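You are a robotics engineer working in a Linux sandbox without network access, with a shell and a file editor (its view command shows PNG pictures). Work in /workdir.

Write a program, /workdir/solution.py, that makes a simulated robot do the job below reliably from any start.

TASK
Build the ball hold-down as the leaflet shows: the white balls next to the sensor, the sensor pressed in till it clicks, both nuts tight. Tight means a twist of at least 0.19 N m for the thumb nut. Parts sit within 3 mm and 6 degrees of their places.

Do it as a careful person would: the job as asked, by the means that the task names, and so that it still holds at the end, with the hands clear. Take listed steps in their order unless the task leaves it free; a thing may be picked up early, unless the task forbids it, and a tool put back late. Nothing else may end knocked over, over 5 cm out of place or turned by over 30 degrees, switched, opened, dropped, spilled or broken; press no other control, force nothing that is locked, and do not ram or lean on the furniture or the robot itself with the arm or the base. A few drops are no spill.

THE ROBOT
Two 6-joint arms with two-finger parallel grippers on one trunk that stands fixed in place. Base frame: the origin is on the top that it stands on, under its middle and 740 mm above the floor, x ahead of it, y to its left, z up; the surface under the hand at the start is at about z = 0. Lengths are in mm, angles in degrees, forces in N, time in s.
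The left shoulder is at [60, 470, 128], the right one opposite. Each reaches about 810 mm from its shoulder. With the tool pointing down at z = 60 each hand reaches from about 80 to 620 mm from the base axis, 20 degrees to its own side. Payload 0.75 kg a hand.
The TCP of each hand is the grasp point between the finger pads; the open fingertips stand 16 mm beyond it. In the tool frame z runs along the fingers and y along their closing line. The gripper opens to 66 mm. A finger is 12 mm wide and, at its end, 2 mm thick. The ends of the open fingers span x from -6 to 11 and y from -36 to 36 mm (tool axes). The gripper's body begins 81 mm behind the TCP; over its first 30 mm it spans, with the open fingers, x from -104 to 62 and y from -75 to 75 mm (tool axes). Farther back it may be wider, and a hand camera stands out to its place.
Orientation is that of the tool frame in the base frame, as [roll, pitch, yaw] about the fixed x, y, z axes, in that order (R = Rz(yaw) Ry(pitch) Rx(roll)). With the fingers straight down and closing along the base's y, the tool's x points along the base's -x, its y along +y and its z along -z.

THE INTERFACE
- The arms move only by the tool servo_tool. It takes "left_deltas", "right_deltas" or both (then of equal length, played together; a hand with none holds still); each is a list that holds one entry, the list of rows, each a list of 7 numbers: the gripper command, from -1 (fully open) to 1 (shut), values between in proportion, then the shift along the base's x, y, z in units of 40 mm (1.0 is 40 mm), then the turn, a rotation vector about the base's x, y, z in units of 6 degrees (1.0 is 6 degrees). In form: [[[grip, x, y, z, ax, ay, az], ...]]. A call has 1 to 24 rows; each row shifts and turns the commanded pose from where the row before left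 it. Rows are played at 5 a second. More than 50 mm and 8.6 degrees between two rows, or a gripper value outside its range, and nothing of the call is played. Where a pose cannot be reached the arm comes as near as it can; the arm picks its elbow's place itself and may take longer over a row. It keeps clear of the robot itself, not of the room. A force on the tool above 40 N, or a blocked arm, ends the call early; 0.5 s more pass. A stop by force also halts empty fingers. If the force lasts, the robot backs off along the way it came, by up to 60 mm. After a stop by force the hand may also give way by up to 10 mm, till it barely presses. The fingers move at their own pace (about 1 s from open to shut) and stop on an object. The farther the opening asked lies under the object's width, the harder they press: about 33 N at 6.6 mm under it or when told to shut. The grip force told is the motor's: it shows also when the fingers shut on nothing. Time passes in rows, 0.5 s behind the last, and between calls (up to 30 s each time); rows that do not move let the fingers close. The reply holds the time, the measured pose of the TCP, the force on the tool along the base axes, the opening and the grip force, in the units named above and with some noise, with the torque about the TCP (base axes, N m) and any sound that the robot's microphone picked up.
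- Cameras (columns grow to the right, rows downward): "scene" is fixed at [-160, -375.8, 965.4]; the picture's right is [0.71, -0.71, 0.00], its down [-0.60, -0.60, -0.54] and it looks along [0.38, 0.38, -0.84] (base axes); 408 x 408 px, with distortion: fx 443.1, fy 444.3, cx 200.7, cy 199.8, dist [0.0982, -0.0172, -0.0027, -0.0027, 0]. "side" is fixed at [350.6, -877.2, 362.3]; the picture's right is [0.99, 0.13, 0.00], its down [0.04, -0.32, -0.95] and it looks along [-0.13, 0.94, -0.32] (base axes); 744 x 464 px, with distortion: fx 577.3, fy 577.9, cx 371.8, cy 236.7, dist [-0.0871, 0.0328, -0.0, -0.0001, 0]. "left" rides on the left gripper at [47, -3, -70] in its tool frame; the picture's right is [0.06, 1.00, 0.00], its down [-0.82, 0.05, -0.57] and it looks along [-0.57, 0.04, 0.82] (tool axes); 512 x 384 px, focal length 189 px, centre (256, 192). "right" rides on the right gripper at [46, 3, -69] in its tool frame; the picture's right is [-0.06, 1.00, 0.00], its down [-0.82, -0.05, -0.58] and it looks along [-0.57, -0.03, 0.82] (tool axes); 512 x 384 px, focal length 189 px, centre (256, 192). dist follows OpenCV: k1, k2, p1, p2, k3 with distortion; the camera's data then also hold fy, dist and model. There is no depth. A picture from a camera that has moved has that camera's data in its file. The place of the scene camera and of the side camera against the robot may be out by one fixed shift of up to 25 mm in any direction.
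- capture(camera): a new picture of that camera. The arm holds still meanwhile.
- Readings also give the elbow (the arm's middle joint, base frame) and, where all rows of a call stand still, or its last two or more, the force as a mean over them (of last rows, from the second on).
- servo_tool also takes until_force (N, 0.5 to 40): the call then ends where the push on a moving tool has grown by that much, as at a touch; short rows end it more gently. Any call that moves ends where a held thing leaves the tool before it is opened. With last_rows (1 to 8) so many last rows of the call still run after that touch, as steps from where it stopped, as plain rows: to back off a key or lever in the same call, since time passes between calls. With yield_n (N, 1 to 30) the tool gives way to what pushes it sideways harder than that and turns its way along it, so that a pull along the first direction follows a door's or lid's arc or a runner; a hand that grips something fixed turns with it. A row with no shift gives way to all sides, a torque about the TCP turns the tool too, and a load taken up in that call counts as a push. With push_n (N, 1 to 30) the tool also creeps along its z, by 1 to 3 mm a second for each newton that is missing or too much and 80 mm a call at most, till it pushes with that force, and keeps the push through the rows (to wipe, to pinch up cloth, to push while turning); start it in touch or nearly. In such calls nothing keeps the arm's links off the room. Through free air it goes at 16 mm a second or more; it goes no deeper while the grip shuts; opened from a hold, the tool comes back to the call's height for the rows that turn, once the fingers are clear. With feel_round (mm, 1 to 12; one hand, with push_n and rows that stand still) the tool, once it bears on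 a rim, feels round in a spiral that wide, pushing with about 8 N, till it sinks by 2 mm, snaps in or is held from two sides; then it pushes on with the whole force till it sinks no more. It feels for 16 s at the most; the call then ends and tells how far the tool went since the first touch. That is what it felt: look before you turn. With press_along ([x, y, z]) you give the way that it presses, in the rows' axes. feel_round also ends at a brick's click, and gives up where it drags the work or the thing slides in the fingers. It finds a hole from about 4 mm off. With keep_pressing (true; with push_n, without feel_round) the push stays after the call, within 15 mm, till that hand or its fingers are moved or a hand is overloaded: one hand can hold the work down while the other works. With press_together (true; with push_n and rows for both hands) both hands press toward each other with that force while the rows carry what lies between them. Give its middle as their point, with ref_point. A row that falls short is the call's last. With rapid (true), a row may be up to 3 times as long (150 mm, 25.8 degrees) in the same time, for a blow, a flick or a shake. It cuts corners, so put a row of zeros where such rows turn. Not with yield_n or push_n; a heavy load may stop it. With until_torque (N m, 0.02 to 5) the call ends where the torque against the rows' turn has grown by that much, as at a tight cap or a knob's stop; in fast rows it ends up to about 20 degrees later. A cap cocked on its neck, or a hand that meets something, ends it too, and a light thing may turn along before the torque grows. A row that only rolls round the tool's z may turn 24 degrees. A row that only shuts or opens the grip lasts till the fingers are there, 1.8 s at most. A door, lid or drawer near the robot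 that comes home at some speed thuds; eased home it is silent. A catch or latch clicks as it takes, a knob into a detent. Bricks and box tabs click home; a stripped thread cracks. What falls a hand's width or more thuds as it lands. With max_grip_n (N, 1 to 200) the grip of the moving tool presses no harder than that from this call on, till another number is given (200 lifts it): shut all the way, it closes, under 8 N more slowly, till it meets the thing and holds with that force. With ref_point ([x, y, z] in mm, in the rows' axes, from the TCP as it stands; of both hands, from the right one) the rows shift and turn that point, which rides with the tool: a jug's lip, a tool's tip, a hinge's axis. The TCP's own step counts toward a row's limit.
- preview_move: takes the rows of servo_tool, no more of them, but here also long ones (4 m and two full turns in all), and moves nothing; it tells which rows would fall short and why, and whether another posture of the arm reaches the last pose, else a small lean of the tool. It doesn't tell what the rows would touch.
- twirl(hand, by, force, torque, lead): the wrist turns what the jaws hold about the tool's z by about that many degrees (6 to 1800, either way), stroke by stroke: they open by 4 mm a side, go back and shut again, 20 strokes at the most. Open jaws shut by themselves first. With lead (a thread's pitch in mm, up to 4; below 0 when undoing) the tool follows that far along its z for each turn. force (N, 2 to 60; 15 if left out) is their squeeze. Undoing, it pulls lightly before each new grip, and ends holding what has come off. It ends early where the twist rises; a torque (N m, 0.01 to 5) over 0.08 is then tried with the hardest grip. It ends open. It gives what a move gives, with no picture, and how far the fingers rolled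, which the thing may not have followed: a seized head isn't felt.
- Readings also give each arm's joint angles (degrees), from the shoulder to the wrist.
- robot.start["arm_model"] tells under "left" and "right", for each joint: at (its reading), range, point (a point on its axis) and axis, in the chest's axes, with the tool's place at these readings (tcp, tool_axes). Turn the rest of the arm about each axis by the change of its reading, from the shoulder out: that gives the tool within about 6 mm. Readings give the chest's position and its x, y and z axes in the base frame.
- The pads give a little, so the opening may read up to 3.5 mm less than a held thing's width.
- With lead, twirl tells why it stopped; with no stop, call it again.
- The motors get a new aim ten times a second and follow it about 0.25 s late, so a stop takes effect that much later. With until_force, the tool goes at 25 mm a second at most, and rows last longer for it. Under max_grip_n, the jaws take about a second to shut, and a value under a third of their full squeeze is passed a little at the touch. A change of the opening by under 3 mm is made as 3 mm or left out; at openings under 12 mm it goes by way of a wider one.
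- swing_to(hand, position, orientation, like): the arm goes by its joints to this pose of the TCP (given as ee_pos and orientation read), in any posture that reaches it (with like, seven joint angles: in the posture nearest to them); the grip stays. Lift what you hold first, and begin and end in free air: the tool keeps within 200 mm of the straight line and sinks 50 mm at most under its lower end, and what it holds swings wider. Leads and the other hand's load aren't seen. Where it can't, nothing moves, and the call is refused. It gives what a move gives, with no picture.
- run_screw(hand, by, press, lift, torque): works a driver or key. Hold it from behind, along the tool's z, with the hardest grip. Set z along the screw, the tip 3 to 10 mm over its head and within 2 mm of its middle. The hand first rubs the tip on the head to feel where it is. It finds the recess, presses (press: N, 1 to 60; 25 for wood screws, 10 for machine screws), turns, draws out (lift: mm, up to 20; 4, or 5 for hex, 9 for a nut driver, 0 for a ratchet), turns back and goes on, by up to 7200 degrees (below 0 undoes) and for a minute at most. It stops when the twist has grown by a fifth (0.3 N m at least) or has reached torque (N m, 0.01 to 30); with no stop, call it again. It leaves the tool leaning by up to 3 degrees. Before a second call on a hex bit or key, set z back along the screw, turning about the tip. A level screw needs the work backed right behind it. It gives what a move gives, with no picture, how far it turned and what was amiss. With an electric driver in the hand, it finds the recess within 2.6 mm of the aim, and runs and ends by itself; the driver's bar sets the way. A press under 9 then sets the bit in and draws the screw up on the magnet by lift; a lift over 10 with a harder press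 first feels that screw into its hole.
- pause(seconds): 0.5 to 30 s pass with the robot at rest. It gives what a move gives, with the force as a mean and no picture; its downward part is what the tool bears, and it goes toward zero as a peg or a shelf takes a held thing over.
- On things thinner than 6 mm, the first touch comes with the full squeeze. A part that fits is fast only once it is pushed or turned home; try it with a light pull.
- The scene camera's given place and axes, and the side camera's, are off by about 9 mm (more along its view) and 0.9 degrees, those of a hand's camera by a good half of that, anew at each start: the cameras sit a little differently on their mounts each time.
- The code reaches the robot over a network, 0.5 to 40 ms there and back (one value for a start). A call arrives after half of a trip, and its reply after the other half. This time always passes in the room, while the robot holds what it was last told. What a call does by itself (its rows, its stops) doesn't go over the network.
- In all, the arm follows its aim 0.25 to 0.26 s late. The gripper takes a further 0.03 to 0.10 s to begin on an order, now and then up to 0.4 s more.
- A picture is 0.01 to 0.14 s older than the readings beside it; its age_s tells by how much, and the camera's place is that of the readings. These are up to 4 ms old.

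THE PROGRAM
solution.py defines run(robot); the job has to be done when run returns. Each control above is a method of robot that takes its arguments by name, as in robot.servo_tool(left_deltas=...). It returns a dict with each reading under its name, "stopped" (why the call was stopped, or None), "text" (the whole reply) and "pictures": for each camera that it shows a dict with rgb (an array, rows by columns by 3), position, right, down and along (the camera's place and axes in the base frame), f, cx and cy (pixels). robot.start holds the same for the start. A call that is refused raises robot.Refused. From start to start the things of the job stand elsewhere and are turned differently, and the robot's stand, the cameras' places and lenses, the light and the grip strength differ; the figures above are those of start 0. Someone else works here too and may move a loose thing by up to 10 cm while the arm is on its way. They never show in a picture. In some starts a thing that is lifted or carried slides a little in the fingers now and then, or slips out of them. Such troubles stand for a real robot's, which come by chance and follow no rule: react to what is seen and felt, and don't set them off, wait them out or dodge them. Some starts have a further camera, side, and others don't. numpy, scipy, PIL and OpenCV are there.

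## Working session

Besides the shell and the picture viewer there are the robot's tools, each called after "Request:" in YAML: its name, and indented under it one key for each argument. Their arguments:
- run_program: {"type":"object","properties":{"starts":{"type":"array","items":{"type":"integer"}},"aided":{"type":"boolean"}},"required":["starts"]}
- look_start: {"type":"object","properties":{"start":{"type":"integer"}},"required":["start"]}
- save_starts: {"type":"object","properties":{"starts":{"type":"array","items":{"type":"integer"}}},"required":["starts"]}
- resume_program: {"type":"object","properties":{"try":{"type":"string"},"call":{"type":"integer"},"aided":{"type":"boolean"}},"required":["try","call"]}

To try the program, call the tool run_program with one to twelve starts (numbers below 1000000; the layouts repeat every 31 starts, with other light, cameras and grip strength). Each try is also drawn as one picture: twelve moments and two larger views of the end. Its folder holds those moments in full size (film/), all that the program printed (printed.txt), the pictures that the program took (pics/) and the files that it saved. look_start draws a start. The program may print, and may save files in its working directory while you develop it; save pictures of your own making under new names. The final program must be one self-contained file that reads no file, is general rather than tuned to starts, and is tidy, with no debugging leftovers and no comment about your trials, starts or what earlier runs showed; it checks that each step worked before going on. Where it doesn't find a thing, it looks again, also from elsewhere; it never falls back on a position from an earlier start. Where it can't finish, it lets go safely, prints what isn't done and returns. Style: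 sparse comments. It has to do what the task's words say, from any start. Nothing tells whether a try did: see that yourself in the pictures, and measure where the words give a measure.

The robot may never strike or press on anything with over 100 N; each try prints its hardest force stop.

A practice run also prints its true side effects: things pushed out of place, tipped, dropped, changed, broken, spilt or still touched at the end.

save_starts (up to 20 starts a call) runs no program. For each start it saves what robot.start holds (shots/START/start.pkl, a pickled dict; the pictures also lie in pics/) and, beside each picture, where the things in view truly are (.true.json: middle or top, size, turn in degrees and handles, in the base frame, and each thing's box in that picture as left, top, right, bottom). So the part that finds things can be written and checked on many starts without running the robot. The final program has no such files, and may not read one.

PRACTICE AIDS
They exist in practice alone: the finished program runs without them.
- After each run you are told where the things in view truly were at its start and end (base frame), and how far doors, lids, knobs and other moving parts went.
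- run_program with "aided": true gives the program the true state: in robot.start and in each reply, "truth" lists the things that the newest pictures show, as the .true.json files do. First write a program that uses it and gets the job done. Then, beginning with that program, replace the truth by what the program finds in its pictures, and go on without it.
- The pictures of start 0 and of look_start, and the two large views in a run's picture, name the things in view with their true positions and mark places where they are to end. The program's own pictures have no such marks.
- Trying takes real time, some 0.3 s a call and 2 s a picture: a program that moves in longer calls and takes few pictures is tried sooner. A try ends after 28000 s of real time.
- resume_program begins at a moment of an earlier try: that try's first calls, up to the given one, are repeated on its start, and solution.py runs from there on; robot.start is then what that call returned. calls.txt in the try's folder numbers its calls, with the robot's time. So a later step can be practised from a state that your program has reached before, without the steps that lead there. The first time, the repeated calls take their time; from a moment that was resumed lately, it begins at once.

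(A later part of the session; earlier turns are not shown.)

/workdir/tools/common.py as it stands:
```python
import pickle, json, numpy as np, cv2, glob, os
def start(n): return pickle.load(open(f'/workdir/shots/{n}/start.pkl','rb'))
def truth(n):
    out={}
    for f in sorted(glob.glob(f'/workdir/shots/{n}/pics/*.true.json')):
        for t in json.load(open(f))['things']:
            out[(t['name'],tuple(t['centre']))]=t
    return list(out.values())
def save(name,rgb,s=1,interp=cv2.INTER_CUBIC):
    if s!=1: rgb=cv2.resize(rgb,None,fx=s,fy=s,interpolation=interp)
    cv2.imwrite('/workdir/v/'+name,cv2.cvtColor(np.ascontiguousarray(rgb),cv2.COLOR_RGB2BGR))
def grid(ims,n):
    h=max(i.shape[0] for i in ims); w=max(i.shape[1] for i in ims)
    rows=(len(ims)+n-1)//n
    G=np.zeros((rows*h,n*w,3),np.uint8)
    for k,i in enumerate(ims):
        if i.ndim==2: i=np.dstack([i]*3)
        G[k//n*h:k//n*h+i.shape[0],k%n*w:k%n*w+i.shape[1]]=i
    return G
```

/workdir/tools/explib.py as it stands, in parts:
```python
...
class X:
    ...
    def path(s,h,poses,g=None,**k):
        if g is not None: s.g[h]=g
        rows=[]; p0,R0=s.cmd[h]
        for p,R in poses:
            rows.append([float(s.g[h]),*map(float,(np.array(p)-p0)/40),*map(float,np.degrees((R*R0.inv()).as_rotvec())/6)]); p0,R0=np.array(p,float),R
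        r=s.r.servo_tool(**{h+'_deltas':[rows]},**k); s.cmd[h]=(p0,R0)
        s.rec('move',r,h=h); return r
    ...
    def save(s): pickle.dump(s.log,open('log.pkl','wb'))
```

View /workdir/v/a0.png

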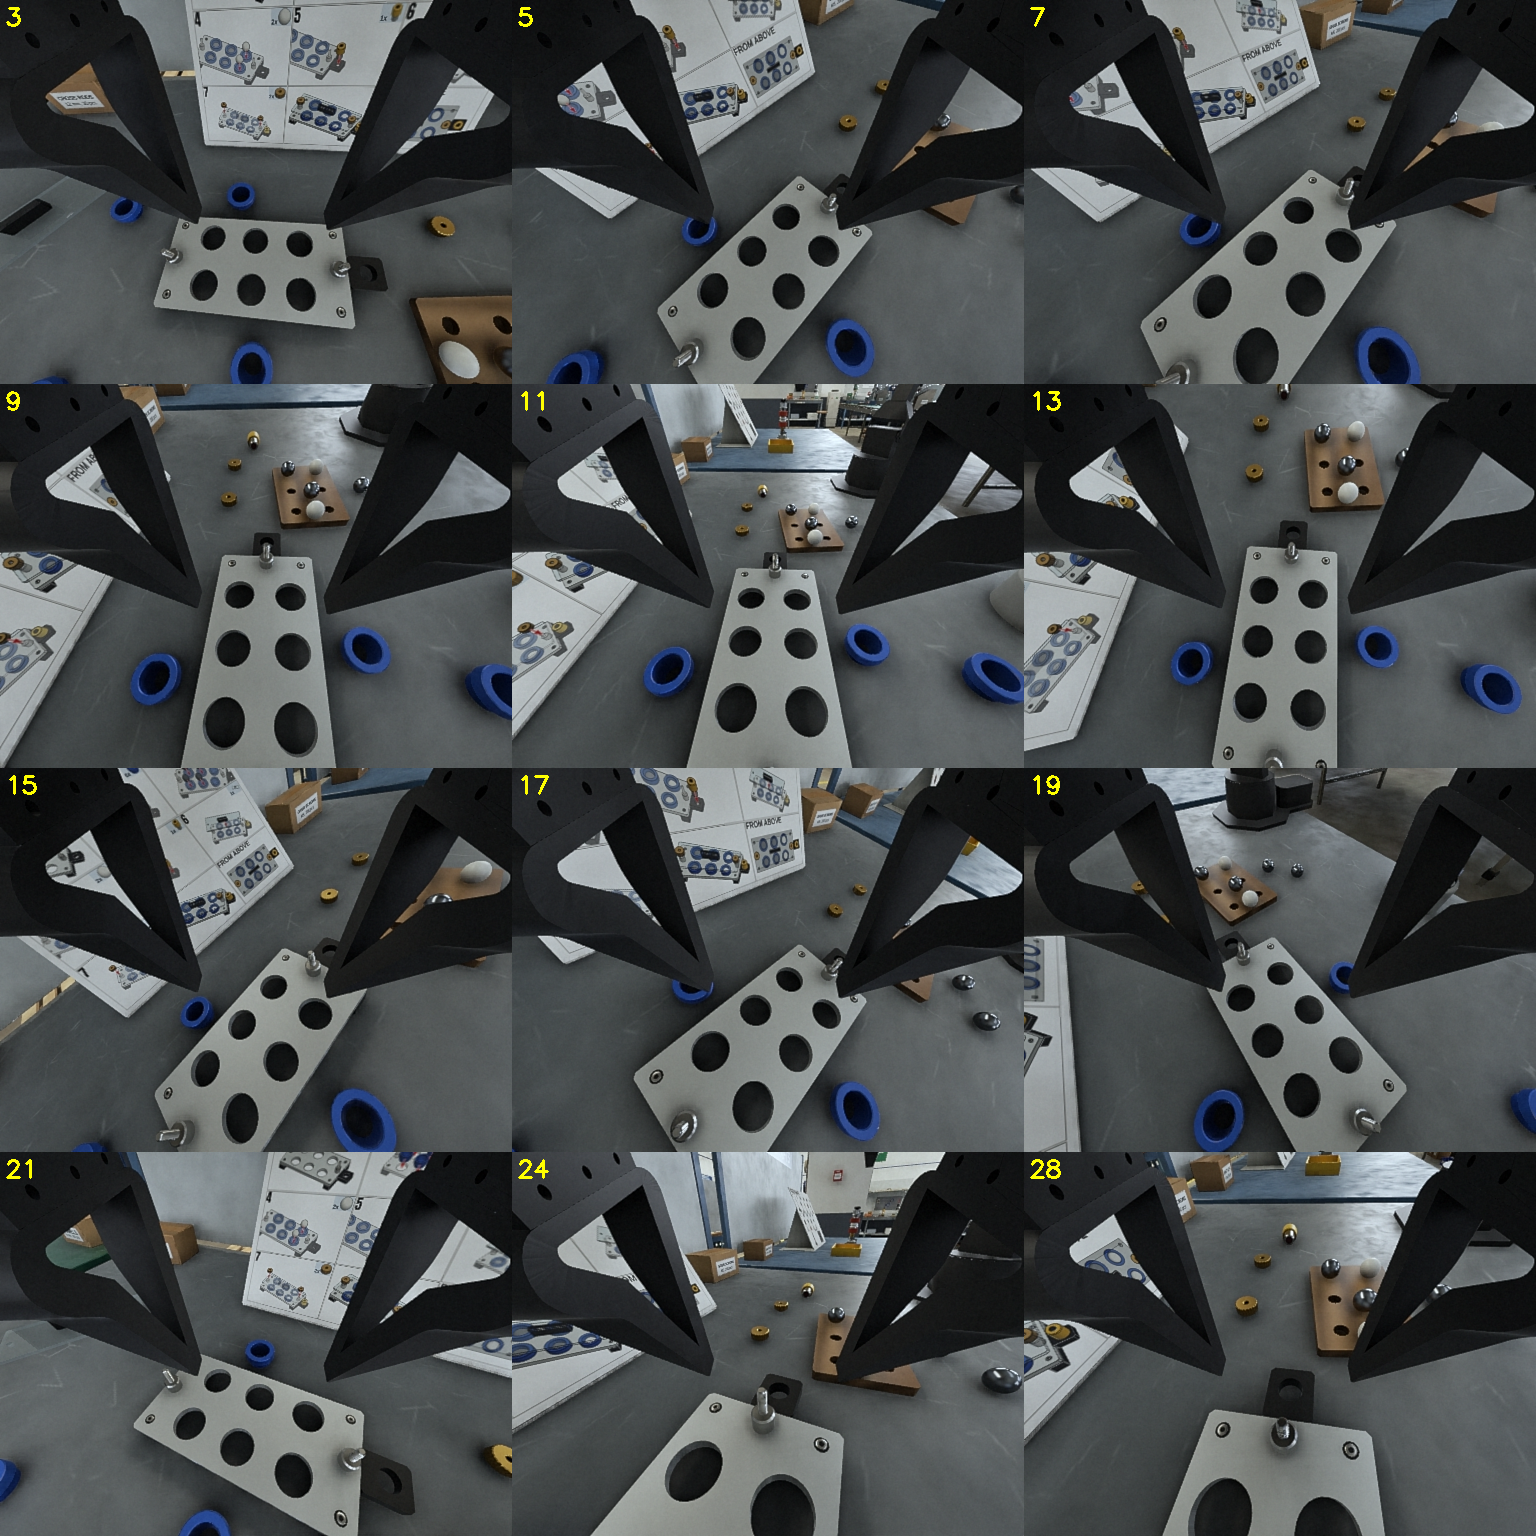

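View /workdir/v/a1.png

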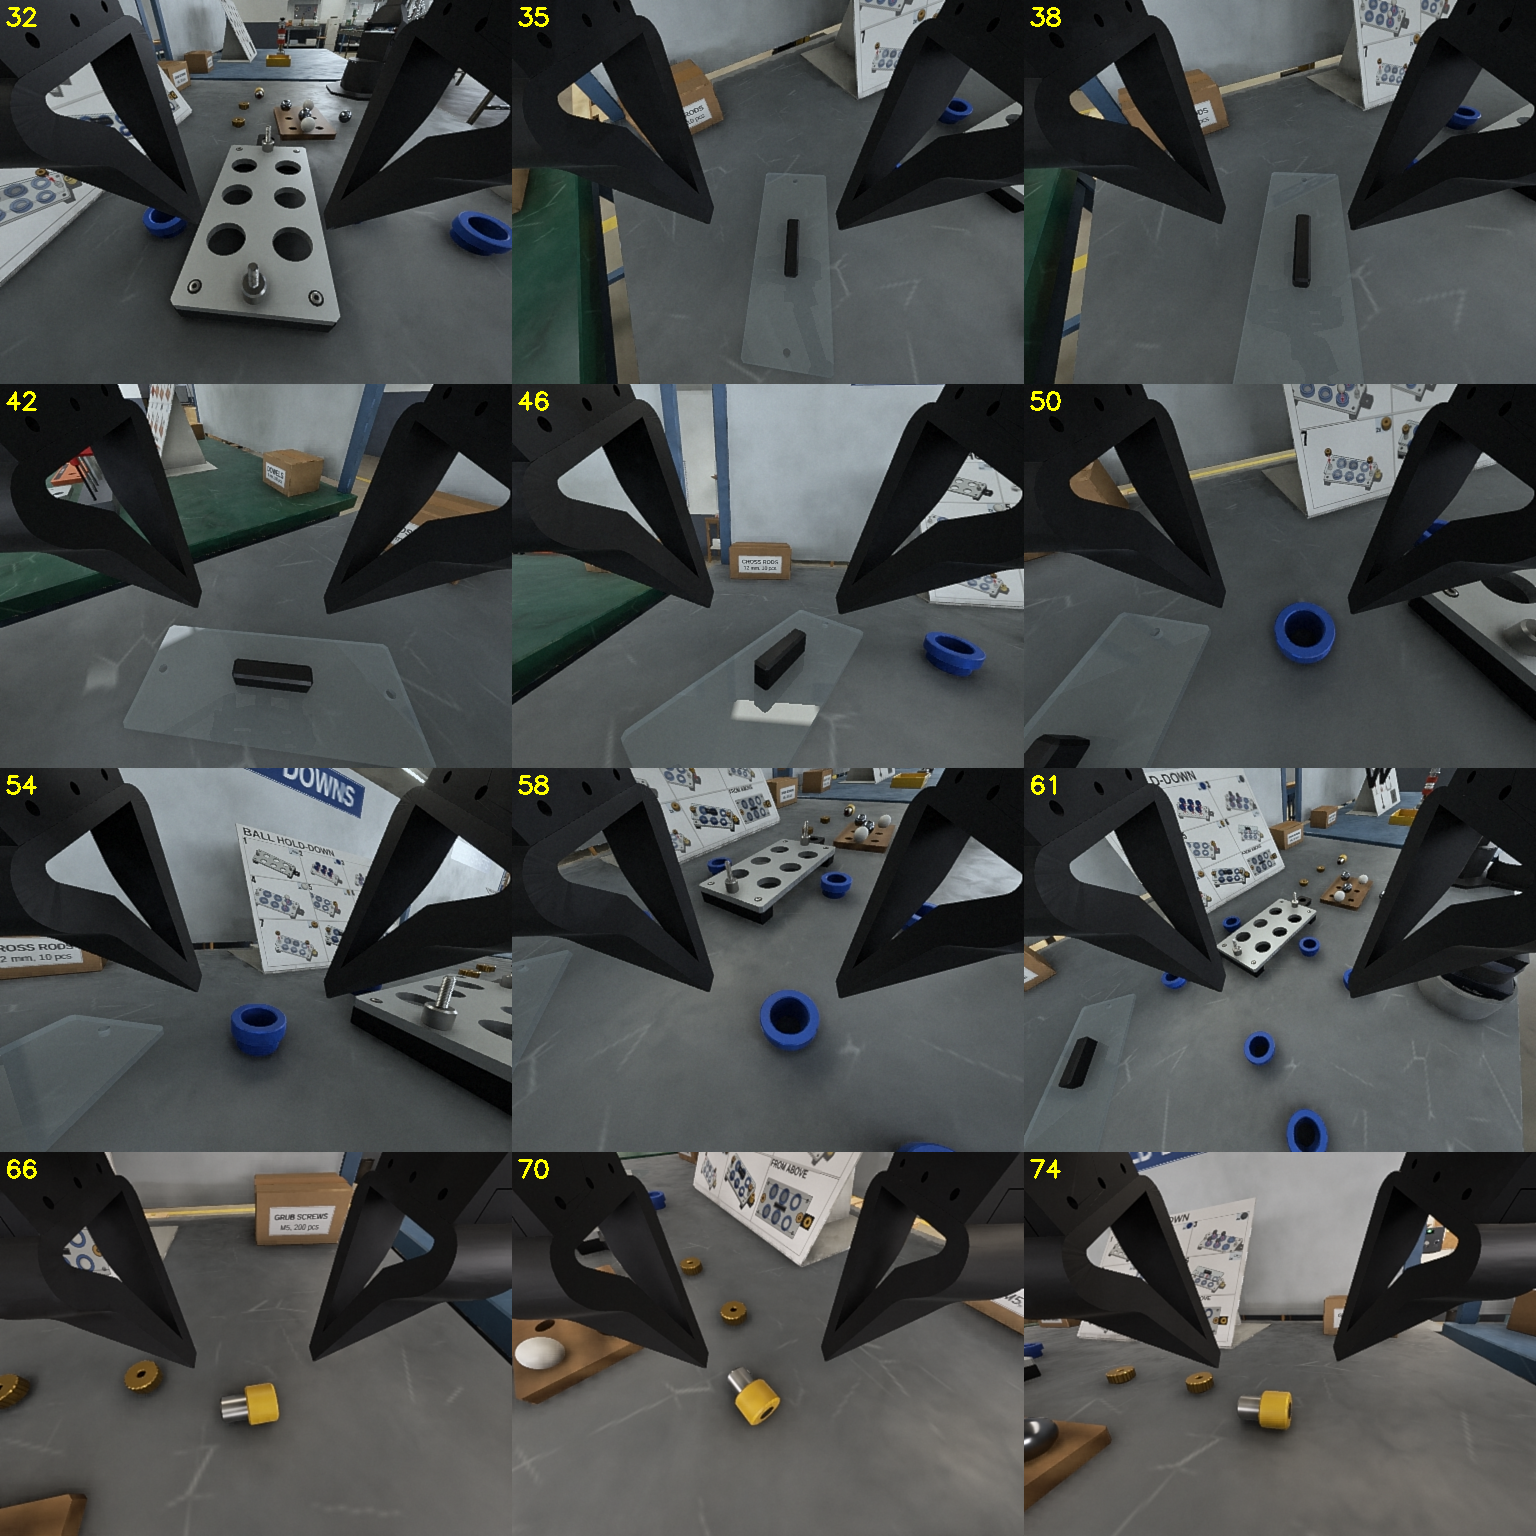

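View /workdir/v/a2.png

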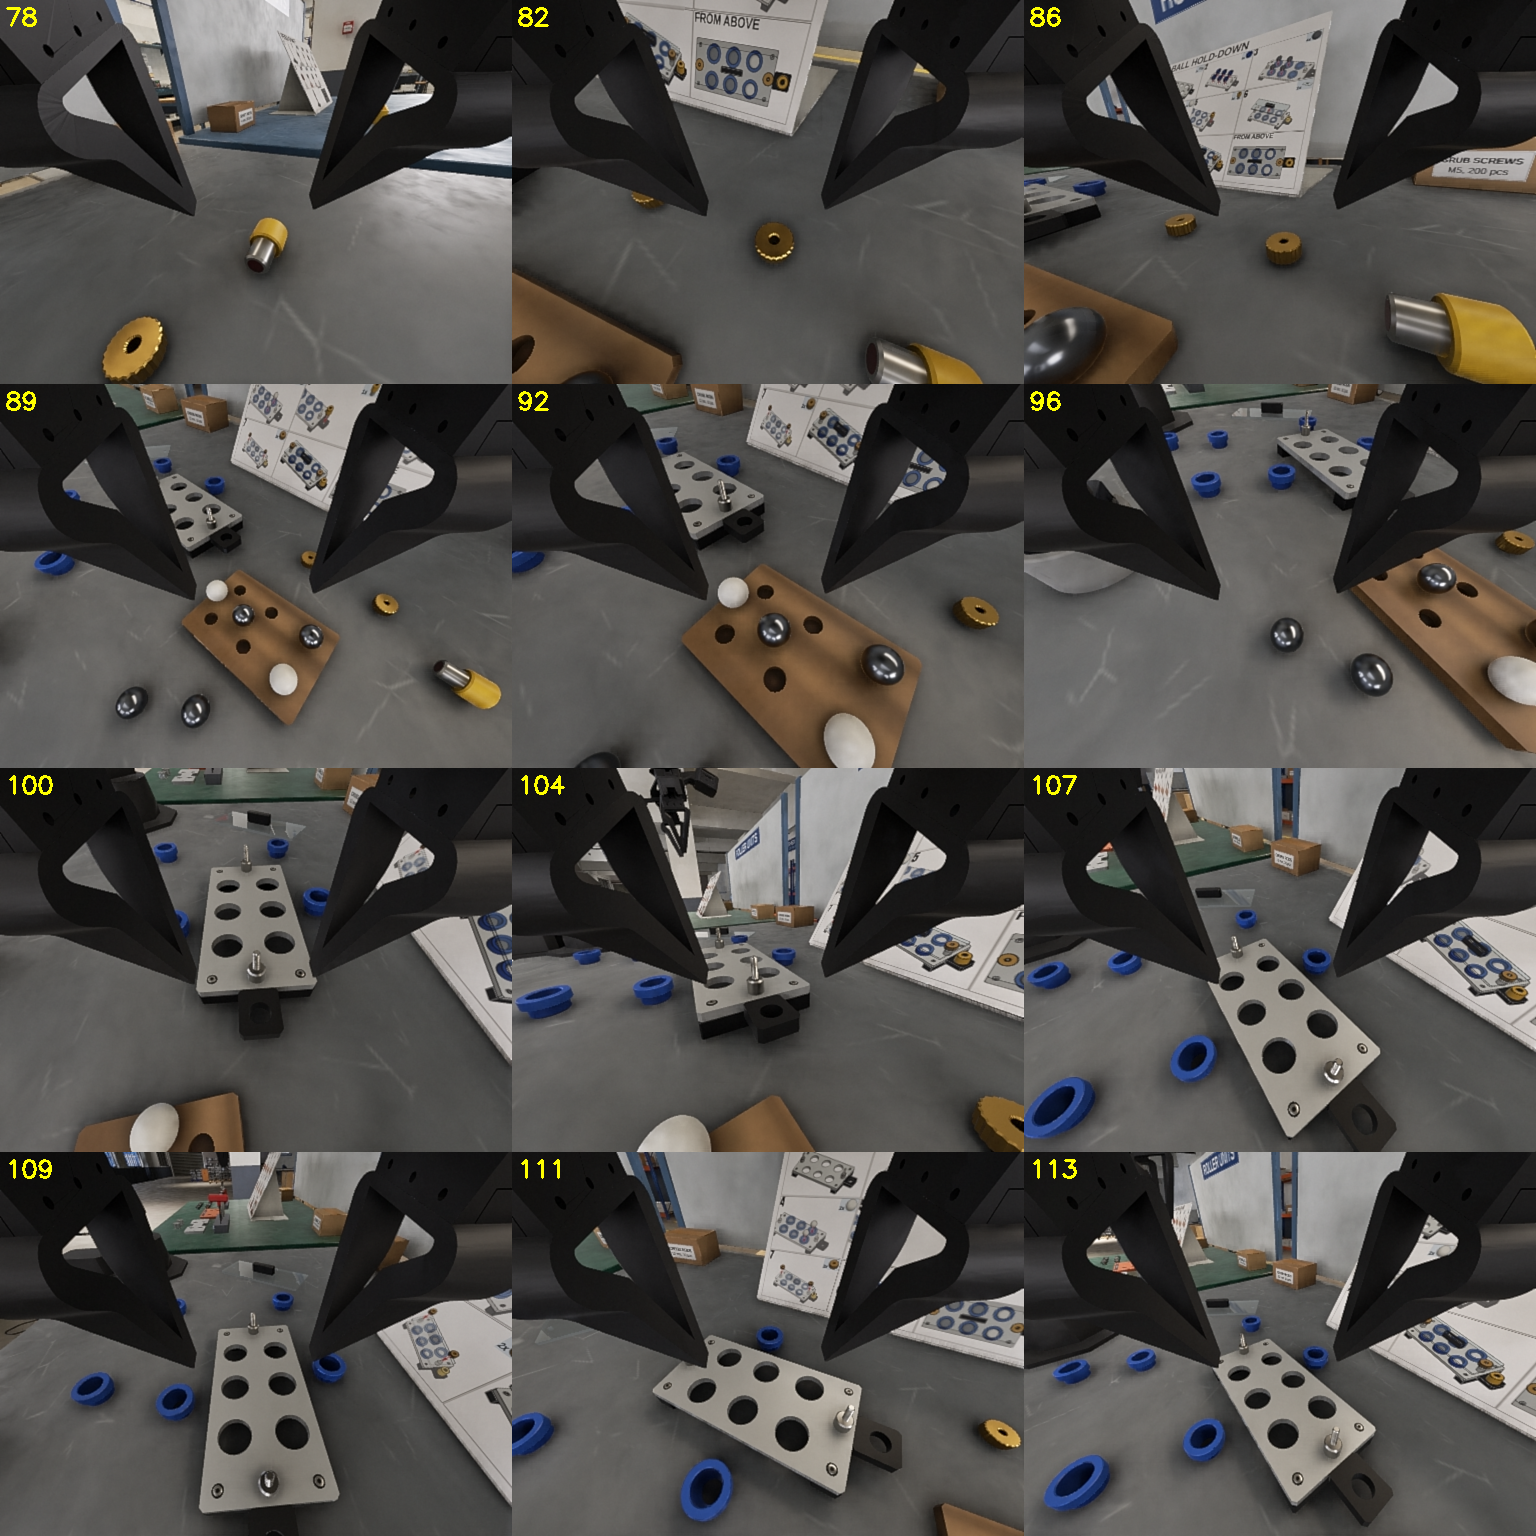

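```bash
cd /workdir
cat > tools/geo1.py <<'EOF'
import sys; sys.path.insert(0,'/workdir/tools')
from common import *
from scipy.spatial.transform import Rotation as Rot
from scipy.optimize import least_squares
from scipy.ndimage import map_coordinates
L=pickle.load(open('/workdir/runs/005_start0/log.pkl','rb'))
caps={e['n']:e for e in L if e['kind']=='cap'}
def pose(p): return np.array(p['position']),np.array([p['right'],p['down'],p['along']]).T
def proj(p,C,R,X):
    q=(X-C)@R; return np.stack([p['cx']+p['f']*q[...,0]/q[...,2],p['cy']+p['f']*q[...,1]/q[...,2]],-1)
def back(p,C,R,uv,z):
    d=np.stack([(uv[...,0]-p['cx'])/p['f'],(uv[...,1]-p['cy'])/p['f'],np.ones(uv.shape[:-1])],-1)@R.T
    return C+d*((z-C[2])/d[...,2])[...,None]
def rect(p,C,R,c,z,half,s):
    xs=np.arange(-half[0],half[0],1/s); ys=np.arange(-half[1],half[1],1/s)
    X=np.stack(np.broadcast_arrays(c[0]+xs[None],c[1]-ys[:,None],z),-1)
    uv=proj(p,C,R,X).astype(np.float32)
    return cv2.remap(p['rgb'],uv[...,0],uv[...,1],cv2.INTER_CUBIC)
if __name__=='__main__':
    ims=[]
    for n in [3,5,13,19,21,32,100,109,111,113]:
        e=caps[n]; p=e['pictures'][e['h']]; C,R=pose(p)
        im=rect(p,C,R,(332,40),28,(90,160),1.5)
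        cv2.rectangle(im,(int((90-53)*1.5),int((160-125.5)*1.5)),(int((90+53)*1.5),int((160+86.5)*1.5)),(255,0,0),1)
        ims.append(im)
    save('a.png',grid(ims,5))
EOF
python3 tools/geo1.py
```

```text
(no output)
```

View /workdir/v/a.png

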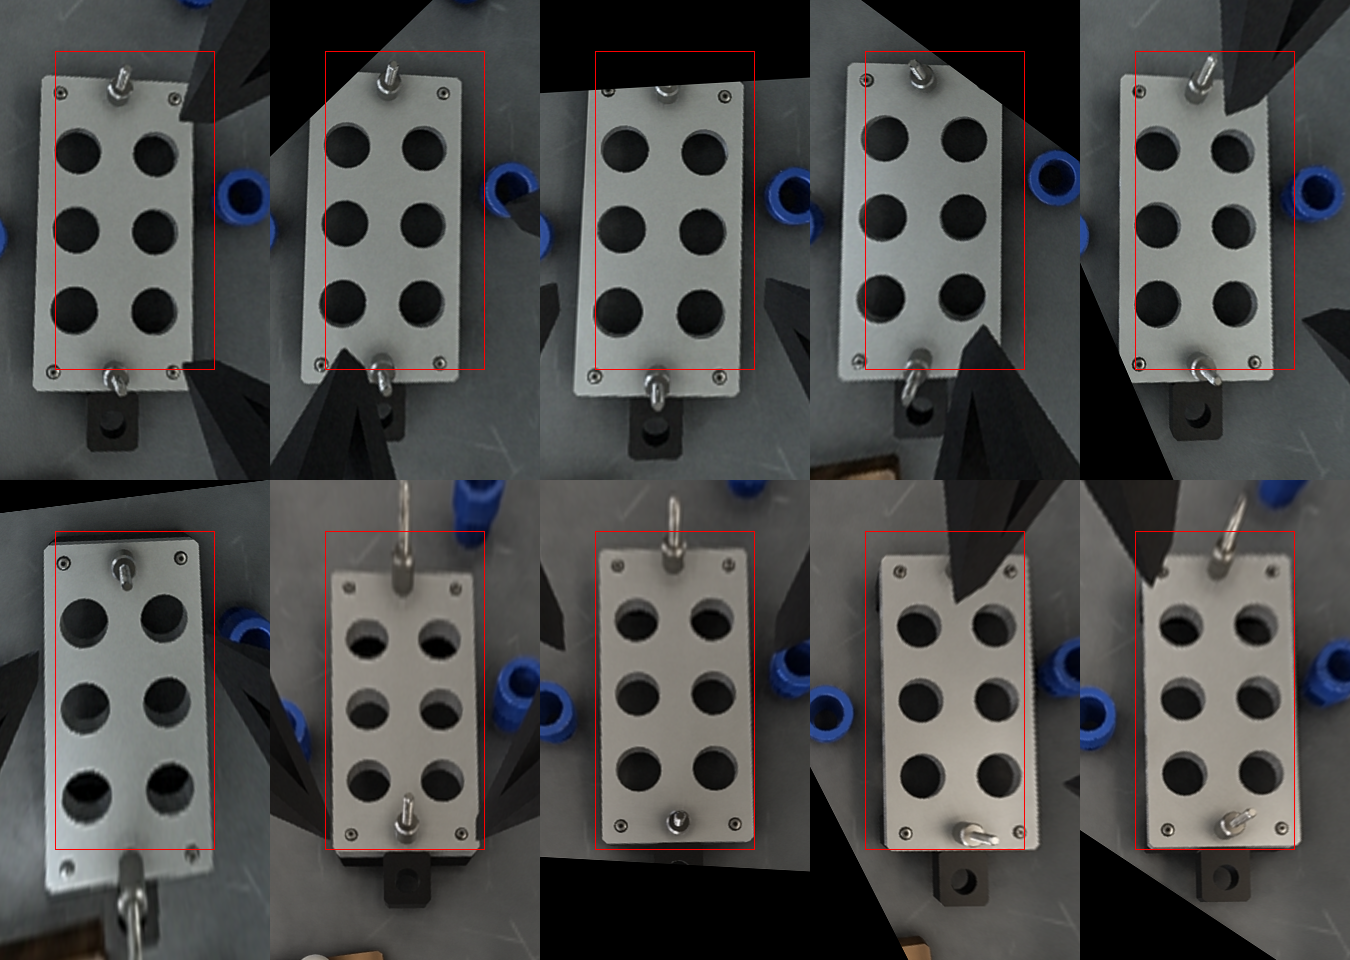

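```bash
cd /workdir; cat > tools/geo2.py <<'EOF'
from geo1 import *
def gray(p): return cv2.cvtColor(p['rgb'],cv2.COLOR_RGB2GRAY).astype(np.float32)
def model(g):
    px,py,r,hl,hw=g
    P=[];N=[]
    for i in(-1,0,1):
        for j in(-.5,.5):
            a=np.arange(0,2*np.pi,np.pi/16); n=np.c_[np.cos(a),np.sin(a),0*a]
            P.append(np.array([i*px,j*py,0])+r*n); N.append(-n)
    for s in(-1,1):
        t=np.linspace(-100,100,50); P.append(np.c_[t,0*t+s*hw,0*t]); N.append(np.tile([0,s,0],(50,1)))
        t=np.linspace(-47,47,24); t=t[abs(t)>12]; P.append(np.c_[0*t+s*hl,t,0*t]); N.append(np.tile([s,0,0],(len(t),1)))
    return np.vstack(P),np.vstack(N).astype(float)
def edges(p,G,C,R,P,N,w):
    uv=proj(p,C,R,P); T=np.cross(N,[0,0,1.]); t=proj(p,C,R,P+.1*T)-uv; n=np.c_[t[:,1],-t[:,0]]; n/=np.linalg.norm(n,axis=1)[:,None]
    n*=np.sign((n*(proj(p,C,R,P+.1*N)-uv)).sum(1))[:,None]
    s=np.arange(-w-1,w+1.01,.25); S=uv[:,None]+s[None,:,None]*n[:,None]
    v=map_coordinates(G,[S[...,1],S[...,0]],order=3,mode='nearest')
    d=v[:,:-4]-v[:,4:]; s=s[2:-2]; lvl=np.percentile(v[:,0],70)
    d=np.where(v[:,:-4]>.7*lvl,d,0)
    k=d.argmax(1); i=np.arange(len(k)); ok=(k>0)&(k<len(s)-1)&(d[i,k]>8)&(uv>3).all(1)&(uv<[508,380]).all(1); k=np.clip(k,1,len(s)-2)
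    a,b,c=d[i,k-1],d[i,k],d[i,k+1]; off=s[k]+.25*np.clip(.5*(a-c)/(a-2*b+c-1e-9),-1,1)
    return uv+off[:,None]*n,n,ok
def upd(C,R,x): return C+x[:3],R@Rot.from_rotvec(x[3:6]).as_matrix()
def init(p,C,R):
    s=1.0; im=rect(p,C,R,(332,40),28,(90,160),s); g=cv2.cvtColor(im,cv2.COLOR_RGB2GRAY)
    m=(g>100).astype(np.uint8); n,lab,st,cen=cv2.connectedComponentsWithStats(1-m,connectivity=4)
    H=[cen[i] for i in range(1,n) if 350<st[i,4]<1100 and st[i,2]<40 and st[i,3]<42]
    W=np.array([[332+h[0]-90,40+160-h[1],28] for h in H])
    M=np.array([[i*53,j*53,0] for i in(-1,0,1) for j in(-.5,.5)])
    Wm=np.c_[-(W[:,1]-50),W[:,0]-325]
    k=np.linalg.norm(Wm[:,None]-M[None,:,:2],axis=2).argmin(1)
    if len(set(k))<4 or len(set(k))<len(k): return None
    uv=proj(p,C,R,W)
    Rw=Rot.from_euler('z',-90,degrees=True).as_matrix(); C=Rw.T@(C-[332,59.5,28]); R=Rw.T@R
    x=least_squares(lambda x:np.r_[(proj(p,*upd(C,R,x),M[k])-uv).ravel(),x[3:]*5],np.zeros(6)).x
    return upd(C,R,x)
if __name__=='__main__':
    g=np.array([53,53,15.7,106,53.]); V={}
    for n,e in caps.items():
        if n not in(3,5,7,9,11,13,15,17,19,21,32,100,107,109,111,113,115,117): continue
        p=e['pictures'][e['h']]; r=init(p,*pose(p))
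        if r is None: print(n,'no'); continue
        V[n]=[p,gray(p),*r]
    for it,w in enumerate([6,4,3,2,2,1.5,1.5]):
        P,N=model(g); O={n:edges(v[0],v[1],v[2],v[3],P,N,w) for n,v in V.items()}
        def res(x):
            gg=np.array([x[0],x[1],x[2],106,x[3]]); P,_=model(gg); out=[]
            for i,(n,v) in enumerate(V.items()):
                q,nn,ok=O[n]; pp=dict(v[0]); pp['cx']+=x[4]; pp['cy']+=x[5]; pp['f']+=x[6]
                r=((proj(pp,*upd(v[2],v[3],x[8+6*i:14+6*i]),P)-q)*nn).sum(1)+x[7]; out.append(r[ok])
            return np.r_[np.concatenate(out),x[4:8]*(0.01 if it==6 else 100)]
        s=least_squares(res,np.r_[g[:3],g[4],np.zeros(4+6*len(V))],loss='cauchy',f_scale=.3,x_scale='jac'); x=s.x
        print(x[:8].round(3),np.median(abs(s.fun)))
        if it==6: break
        g=np.array([x[0],x[1],x[2],106,x[3]])
        for i,v in enumerate(V.values()): v[2],v[3]=upd(v[2],v[3],x[8+6*i:14+6*i])
    pickle.dump({n:(v[2],v[3]) for n,v in V.items()},open('/workdir/v/poses005.pkl','wb'))
    Rw=Rot.from_euler('z',-90,degrees=True).as_matrix()
    for n,v in V.items():
        C,R=pose(v[0]); Ct=Rw@v[2]+[332,59.5,28]; Rt=Rw@v[3]
        print(n,caps[n]['h'],(Ct-C).round(1),np.degrees(Rot.from_matrix(Rt@R.T).as_rotvec()).round(2),caps[n]['r'][caps[n]['h']+'_joint angles'])
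EOF
cd tools; python3 geo2.py
```

```text
109 no
[54.039 54.034 16.123 53.04  -0.    -0.     0.     0.17 ] 0.09062034413651326
[54.033 54.027 16.115 53.046 -0.    -0.     0.     0.162] 0.08804409863049409
[54.033 54.026 16.115 53.045 -0.    -0.     0.     0.162] 0.08764368167858644
[54.033 54.025 16.117 53.044 -0.    -0.     0.     0.163] 0.0872448937022891
[54.033 54.026 16.116 53.045 -0.    -0.     0.     0.163] 0.08734378733389306
[54.032 54.026 16.116 53.045 -0.    -0.     0.     0.162] 0.08676606324754046
[54.033 54.038 16.12  53.054 -0.53  -0.354 -0.409  0.165] 0.08453136723206475
3 left [-3.2 -1.7  1.9] [ 3.42 -3.92  1.28] [53.9, 38.4, 0.0, 41.3, 8.2, 106.1, 56.0]
5 left [-1.9 -1.   5.9] [ 2.65 -4.23  1.44] [56.5, 45.6, 0.0, 33.5, 2.4, 110.8, 7.8]
7 left [0.5 0.7 5.5] [ 2.46 -4.19  0.06] [57.1, 31.7, 0.0, 63.6, 1.2, 86.1, 7.5]
9 left [ 3.1 -0.1  7.8] [ 2.15 -3.85  0.2 ] [57.0, 31.4, 0.0, 63.2, 1.4, 87.3, -33.1]
11 left [3.6 2.  5.1] [ 2.58 -3.01 -0.52] [50.4, 16.9, 0.0, 85.6, 11.5, 68.5, -42.9]
13 left [-1.  -0.6 -0.3] [ 3.83 -2.69  1.82] [60.4, 53.4, 0.0, 19.5, -5.5, 119.2, -31.7]
15 left [-0.4 -0.3  7.8] [ 1.32 -4.81  0.  ] [66.8, 31.5, 0.0, 62.2, -13.8, 90.0, 16.4]
17 left [0.9 2.5 2.4] [ 3.48 -3.25 -0.04] [47.5, 26.7, 0.0, 70.0, 15.7, 83.5, -3.5]
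19 left [ 3.7 -2.8  9.1] [ 2.45 -3.46  0.45] [54.8, 30.9, 0.0, 60.0, 2.8, 91.2, -74.7]
21 left [-3.  -1.5  2.1] [ 2.86 -4.1   0.3 ] [59.8, 29.3, 0.0, 62.4, -2.5, 88.1, 79.6]
32 left [3.6 2.3 5.2] [ 2.62 -2.61 -1.41] [46.0, 10.3, 0.0, 103.2, 13.8, 55.9, -47.1]
100 right [-4.6 -9.6  9.7] [ 1.57 -0.85 -0.83] [55.7, 27.9, 0.0, 75.5, 1.0, 76.8, -34.4]
107 right [-12.   -9.2   7.7] [ 2.05 -0.6  -0.76] [61.7, 31.2, 0.0, 61.2, 0.4, 78.2, 1.5]
111 right [-17.   -3.3   8.8] [ 1.93 -0.4  -0.66] [65.7, 34.8, 0.0, 55.3, -5.6, 82.3, 35.6]
113 right [-11.5  -9.6   6.2] [ 2.06 -0.34 -0.74] [62.7, 17.9, 0.0, 82.1, -0.7, 61.4, 3.0]
115 right [-10.2  -9.6   8. ] [ 1.43 -0.65 -1.3 ] [53.0, 33.0, 0.0, 61.1, 16.6, 78.5, -7.4]
117 right [-13.3  -8.1   8. ] [ 2.15 -0.32 -0.36] [71.1, 34.3, 0.0, 58.0, -15.7, 81.2, 10.6]
```

```bash
cd /workdir; cat > tools/kin.py <<'EOF'
import numpy as np
from scipy.spatial.transform import Rotation as Rot
J6=[0,1,3,4,5,6]
def rotv(w): return Rot.from_rotvec(w).as_matrix()
class Kin:
    def __init__(s,m,chest):
        s.q0=np.radians(np.array(m['at'])[J6]); s.pt=np.array(m['point'])[J6]+chest; s.ax=np.array(m['axis'])[J6]; s.ax/=np.linalg.norm(s.ax,axis=1)[:,None]
        s.p=np.array(m['tcp'])+chest; s.R=Rot.from_matrix(np.array(m['tool_axes']).T).as_matrix(); s.lim=np.radians(np.array(m['range'])[J6])
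    def fk(s,q,full=False):
        R=np.eye(3); t=np.zeros(3); A=[];P=[]
        for j in range(6):
            A.append(R@s.ax[j]); P.append(R@s.pt[j]+t); r=rotv(s.ax[j]*(q[j]-s.q0[j]))
            t=t+R@(s.pt[j]-r@s.pt[j]); R=R@r
        p=R@s.p+t
        if full: return p,R@s.R,np.array(A),np.array(P)
        return p,R@s.R
    def jac(s,q):
        p,R,A,P=s.fk(q,True); return p,R,np.r_[np.cross(A,p-P).T,A.T]
    def ik(s,p,R,q):
        q=np.array(q,float)
        for _ in range(40):
            p0,R0,J=s.jac(q); e=np.r_[p-p0,200*Rot.from_matrix(R@R0.T).as_rotvec()]; J[3:]*=200
            if np.linalg.norm(e)<1e-3: break
            d=np.linalg.solve(J.T@J+1*np.eye(6),J.T@e); q+=d/max(1,abs(d).max()/.3)
        return q
EOF
cd tools; python3 - <<'EOF'
from common import *; from kin import *
np.set_printoptions(suppress=True,linewidth=200,precision=2)
d=start(0); K={h:Kin(d['arm_model'][h],np.array(d['chest position'])) for h in('left','right')}
L=pickle.load(open('/workdir/runs/005_start0/log.pkl','rb'))
prev={h:K[h].q0 for h in K}
for e in L:
    if e['kind']!='move': continue
    h=e['h']; r=e['r']; q=np.radians(np.array(r[h+'_joint angles'])[J6]); p,R=K[h].fk(q)
    Rm=Rot.from_euler('xyz',r[h+'_orientation'],degrees=True).as_matrix()
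    qm=K[h].ik(np.array(r[h+'_ee_pos']),Rm,q); qc=K[h].ik(*e['cmd'][h],q)
    _,_,J=K[h].jac(q); tau=J.T@np.r_[np.array(r[h+'_wrist_force'])/1000,r[h+'_ft_torque']]
    if e['n']<25 or e['n']>62: print(e['n'],h[0],p-r[h+'_ee_pos'],'cmd-q',np.degrees(qc-qm),'dq',np.degrees(qm-prev[h]).round(0),'tau',tau)
    prev[h]=qm
EOF
```

```text
1 r [-0.03 -0.66 -0.13] cmd-q [-0.43 -0.43  0.79  0.1  -0.18 -0.53] dq [ -3. -15.  16.  -0.  -2.  -3.] tau [ 0.23 -0.15 -0.42  0.17 -0.2   0.02]
2 l [ 0.38 -0.31 -0.13] cmd-q [ 0.21  0.94 -1.47  0.23  0.42  0.15] dq [  1.  14. -17.   8.   7.   3.] tau [-0.02  0.57  1.08 -0.08  0.86 -0.01]
4 l [ 0.23  0.01 -0.43] cmd-q [ 0.58  0.07  0.55 -1.19 -0.57 -0.45] dq [  3.   7.  -8.  -6.   5. -48.] tau [-0.29  0.2  -0.04 -0.13 -0.18 -0.  ]
6 l [-0.13 -0.09 -0.58] cmd-q [ 0.69 -1.36  0.81 -1.19 -0.81  0.27] dq [  1. -14.  30.  -1. -25.  -0.] tau [-0.31 -0.68 -1.55 -0.07 -1.02  0.03]
8 l [-0.29 -0.33 -0.27] cmd-q [ 0.28 -0.8   0.72 -1.41 -1.79  0.35] dq [ -0.  -0.  -0.   0.   1. -41.] tau [-0.02  0.78  1.   -0.06  0.49 -0.01]
10 l [ 0.11 -0.21 -0.27] cmd-q [ 0.44 -1.26  1.04 -1.21 -2.15  0.52] dq [ -7. -15.  22.  10. -19. -10.] tau [-0.   -0.   -0.91  0.08 -0.67 -0.01]
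12 l [-0.3   0.05 -0.09] cmd-q [  1.08  11.83 -22.87  -3.73  11.88  -2.05] dq [ 10.  37. -66. -17.  51.  11.] tau [-0.4   0.33  0.63 -0.08  0.77  0.03]
14 l [-0.42 -0.24  0.36] cmd-q [ 0.32  1.61 -4.23 -0.53  3.29  0.35] dq [  6. -22.  43.  -8. -29.  48.] tau [-0.21 -0.23 -0.92 -0.2  -0.7  -0.03]
16 l [-0.16  0.01 -0.09] cmd-q [ 0.75  1.04 -2.92 -0.68  2.3   0.55] dq [-19.  -5.   8.  30.  -6. -20.] tau [-0.23  0.5  -0.69 -0.09 -0.8  -0.04]
18 l [-0.17 -0.08 -0.61] cmd-q [ 1.48  0.03 -0.22 -2.84 -1.83  0.82] dq [  7.   4. -10. -13.   8. -71.] tau [-0.23  0.27  0.78 -0.09  0.56  0.04]
20 l [-0.21 -0.13  0.06] cmd-q [-0.7   1.83 -3.09  2.61  1.44 -0.49] dq [  5.  -2.   2.  -5.  -3. 154.] tau [-0.29  0.4   0.8  -0.08  0.51  0.01]
22 l [-0.3   0.01  0.06] cmd-q [ 0.49  2.27 -3.93 -2.25  3.02  1.96] dq [  1.  -0.  11.   8. -31. -92.] tau [ 0.53 -0.12  0.12  0.13  0.13 -0.02]
23 l [-0.44 -0.08  0.29] cmd-q [ 0.63  2.33 -3.44 -2.51  2.52  2.29] dq [-0.  1.  2.  0. -2. -1.] tau [0.21 0.23 0.3  0.04 0.18 0.01]
63 l [ 0.04 -0.43  0.09] cmd-q [-0.9   4.78 -3.96  3.31  3.83 -4.34] dq [-43.   7.  -8.  -2.   2.  16.] tau [-0.19  0.31  1.01 -0.1   0.45 -0.01]
64 r [-0.24  0.17  0.16] cmd-q [-0.03  0.86 -0.3  -0.13  0.09  0.12] dq [-15.  15.   5.   0. -21. -15.] tau [ 0.3  -0.67 -0.54  0.17  0.01  0.02]
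65 r [-0.01 -0.23 -0.27] cmd-q [ 0.06  1.3  -0.39 -0.26 -0.23  0.29] dq [-0.  3.  5.  0. -8. -0.] tau [ 0.03 -0.43 -0.57  0.05 -0.14  0.03]
67 r [ 0.01 -0.35 -0.  ] cmd-q [ 0.12 -0.03 -1.36 -0.22  0.31  0.31] dq [-0. -3. -4. -0.  8. -0.] tau [ 0.    0.43  0.54 -0.02  0.13 -0.01]
68 r [-0.26  0.01 -0.43] cmd-q [ 0.89 -0.27 -0.08 -1.05 -1.1   0.69] dq [  1.  -0.  -1.   1.   1. -59.] tau [0.15 0.4  0.81 0.07 0.32 0.02]
69 r [ 0.18 -0.08  0.07] cmd-q [ 0.86  0.25  0.7  -1.16 -1.35  1.05] dq [ 0.  3.  4.  0. -8. -0.] tau [-0.13 -0.39 -0.39 -0.04 -0.03  0.03]
71 r [ 0.11  0.17 -0.03] cmd-q [ 0.69 -0.92 -0.11 -1.14 -1.07  1.03] dq [ 0. -3. -4. -0.  8.  0.] tau [ 0.01  0.28  0.16  0.   -0.03  0.  ]
72 r [-0.03  0.14 -0.17] cmd-q [ 1.25  0.25  0.19 -3.38 -0.86  4.28] dq [ -4. -27.  32.  11. -42.  26.] tau [-0.1  -0.05 -0.65 -0.02 -0.33 -0.03]
73 r [ 0.06 -0.41 -0.32] cmd-q [ 0.99  1.59  0.17 -3.68 -1.53  4.08] dq [  0.   6.   5.   7. -11.  -7.] tau [ 0.08 -0.28 -0.22  0.03 -0.03  0.01]
75 r [ 0.09 -0.24  0.26] cmd-q [ 0.93  0.38 -0.52 -2.15 -1.02  2.63] dq [ 0. -6. -4. -9. 11.  9.] tau [ 0.07  0.25  0.09  0.09 -0.06  0.05]
76 r [-0.12 -0.15 -0.07] cmd-q [-0.5   0.55 -0.9   1.09 -0.38 -0.12] dq [ 23.  25. -27. -39.  42. 122.] tau [-0.27  0.01  0.65  0.02  0.38 -0.03]
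77 r [-0.06 -0.16 -0.01] cmd-q [-0.52  0.48  0.16  0.73 -0.74 -0.28] dq [ 0.  4.  3. -1. -6.  4.] tau [ 0.05 -0.15 -0.33 -0.07 -0.11 -0.01]
79 r [-0.09 -0.41 -0.14] cmd-q [-0.56 -0.79 -0.74  1.   -0.26 -0.75] dq [ 0. -3. -3.  1.  6. -3.] tau [ 0.    0.47  0.4   0.14 -0.06  0.02]
80 r [ 0.31 -0.28 -0.01] cmd-q [-0.08  0.45 -0.93 -0.63  0.16  0.13] dq [  -7.   10.  -19.   29.    2. -109.] tau [0.02 0.53 1.12 0.02 0.48 0.01]
81 r [ 0.08 -0.11  0.49] cmd-q [ 0.2   0.37  0.25 -0.7  -0.23  0.55] dq [ -0.   5.   4.   0. -10.  -0.] tau [ 0.06 -0.17 -0.24 -0.   -0.07  0.02]
83 r [ 0.06 -0.19 -0.33] cmd-q [ 0.24 -0.7  -1.23 -0.8   0.4   0.61] dq [-0. -4. -4.  0. 10. -0.] tau [-0.18  0.5   0.43 -0.12  0.03 -0.03]
84 r [-0.37 -0.23 -0.65] cmd-q [ 0.23 -0.35  0.21 -2.06 -0.74  2.17] dq [ -1. -24.  34.   4. -46.  -5.] tau [ 0.43  0.08 -0.64  0.12 -0.34  0.01]
85 r [0.29 0.28 0.4 ] cmd-q [ 0.22  0.99  0.09 -2.33 -0.97  2.2 ] dq [  0.   6.   5.   4. -12.  -4.] tau [-0.05 -0.6  -0.6   0.02 -0.19  0.02]
87 r [-0.29 -0.34 -0.6 ] cmd-q [ 0.25 -0.48 -1.05 -1.8   0.05  1.89] dq [-0. -6. -4. -4. 12.  4.] tau [-0.22  0.62  0.77 -0.02  0.26  0.02]
88 r [-0.08  0.12  0.16] cmd-q [ 0.46  0.96 -1.1  -0.73  0.26  0.68] dq [ 24.   7. -24.  -4.  50.   8.] tau [ 0.1   0.47  1.16 -0.01  0.51 -0.02]
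90 r [-0.04 -0.05 -0.61] cmd-q [ 0.46  1.04 -1.53 -0.68  0.14  0.71] dq [ 2.  8. -3. -0. -4.  2.] tau [ 0.12  0.4   1.03  0.02  0.48 -0.03]
91 r [-0.05 -0.14 -0.01] cmd-q [ 0.42  0.53 -0.04 -0.63  0.15  0.62] dq [ 0.  3.  2. -0. -6.  0.] tau [-0.15 -0.32 -0.39 -0.06 -0.1   0.01]
93 r [-0.1  -0.42 -0.36] cmd-q [ 0.41 -0.74 -0.98 -0.64  0.46  0.66] dq [ 0. -1. -2.  0.  5. -0.] tau [-0.09  0.65  0.51 -0.04 -0.02  0.02]
94 r [ 0.05 -0.2   0.11] cmd-q [ 0.75 -0.08  0.13 -0.68 -0.41  1.12] dq [20. -8.  8.  0. -1.  0.] tau [ 0.38  0.26 -0.61  0.2  -0.56 -0.04]
95 r [0.14 0.02 0.  ] cmd-q [ 0.74  0.62  0.5  -0.66 -0.67  0.98] dq [ 0.  3.  4. -0. -8.  0.] tau [-0.06 -0.46 -0.51 -0.06 -0.08 -0.03]
97 r [ 0.24 -0.3  -0.45] cmd-q [ 0.5  -0.54 -0.7  -0.66 -0.02  0.76] dq [ 0. -3. -3. -0.  8.  0.] tau [-0.24  0.18  0.08 -0.12 -0.11 -0.  ]
98 r [ 0.14 -0.18  0.14] cmd-q [ 0.22  0.57 -1.52 -0.98  0.05  0.11] dq [-19.  29. -42.   0.  13. -38.] tau [0.09 0.45 1.16 0.03 0.7  0.04]
99 r [-0.22 -0.01  0.1 ] cmd-q [ 0.23  0.18  0.03 -1.   -0.38  0.26] dq [-0.  1.  0.  0. -2. -0.] tau [ 0.06 -0.23 -0.38  0.03 -0.2   0.02]
101 r [-0.39  0.04 -0.25] cmd-q [ 0.24 -0.54 -0.68 -0.98 -0.04  0.33] dq [-0.  0. -1. -0.  2. -0.] tau [0.28 0.83 1.13 0.08 0.5  0.  ]
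102 r [-0.22 -0.04 -0.21] cmd-q [ 0.04 -1.11  0.67 -1.38 -1.31  1.4 ] dq [ -6. -22.  40.  24. -49.  -5.] tau [ 0.19  0.07 -0.85  0.12 -0.42  0.01]
103 r [-0.51  0.05 -0.36] cmd-q [ 0.22  0.37  0.29 -1.7  -1.3   1.59] dq [-0.  2.  3.  6. -6. -7.] tau [-0.03 -0.54 -0.22  0.01  0.   -0.  ]
105 r [-0.24  0.01 -0.08] cmd-q [ 0.12 -0.72 -0.73 -1.78 -0.89  1.76] dq [ 0. -3. -2. -6.  5.  6.] tau [ 0.12  1.12  0.83 -0.13  0.17 -0.06]
106 r [-0.08 -0.07  0.12] cmd-q [ 0.47  0.83 -2.07 -0.73  0.66  0.71] dq [ 12.  26. -55. -25.  48.  41.] tau [0.45 0.74 1.14 0.14 0.69 0.01]
108 r [-0.37  0.1  -0.34] cmd-q [ 0.22 -0.05 -0.66 -1.07 -0.32  0.43] dq [ -4.   3.  -5.   6.   4. -34.] tau [ 0.2   0.51  1.11  0.04  0.75 -0.01]
110 r [-0.61 -0.05 -0.03] cmd-q [ 0.25  0.26 -1.35 -0.21  0.63  0.56] dq [  8.   0.  -1. -12.  -0.  68.] tau [-0.24  0.51  1.35 -0.04  1.02 -0.04]
112 r [ 0.14 -0.27 -0.4 ] cmd-q [-0.19 -1.48  0.6  -0.27 -0.41 -0.25] dq [ -3. -17.  27.   5. -21. -33.] tau [ 0.23  0.44 -0.6   0.09 -0.59  0.03]
114 r [-0.04 -0.01 -0.64] cmd-q [ 0.1   0.09 -1.6  -0.43  0.99 -0.11] dq [-10.  15. -21.  17.  17. -10.] tau [ 0.06  0.27  1.13 -0.15  0.88  0.03]
116 r [-0.01  0.02  0.12] cmd-q [ 0.08  0.28 -1.21 -0.96  0.58  0.6 ] dq [ 18.   1.  -3. -32.   3.  18.] tau [ 0.22  0.15  1.08  0.24  0.92 -0.02]
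118 r [ 0.18 -0.01 -0.25] cmd-q [ 0.07  0.07 -0.97 -0.64  0.35  0.04] dq [  0.   2. -13.  -0.  12.  -3.] tau [-0.66  0.87  1.25 -0.08  0.83  0.01]
119 r [ 0.03 -0.32  0.03] cmd-q [ 0.08 -0.02 -0.76 -0.65  0.15  0.1 ] dq [-0.  0. -0.  0.  0. -0.] tau [-0.13  0.3   0.45  0.06  0.33  0.01]
121 r [0.05 0.   0.07] cmd-q [ 0.09 -0.03 -0.74 -0.65  0.14  0.11] dq [-0.  0. -0.  0.  0. -0.] tau [-0.67  0.08  0.47 -0.18  0.48 -0.  ]
123 r [ 0.05 -0.1   0.07] cmd-q [ 0.08  0.05 -0.9  -0.64  0.3   0.06] dq [ 0. -0.  0. -0. -0.  0.] tau [ 0.2  -0.08  0.34  0.14  0.45  0.03]
```

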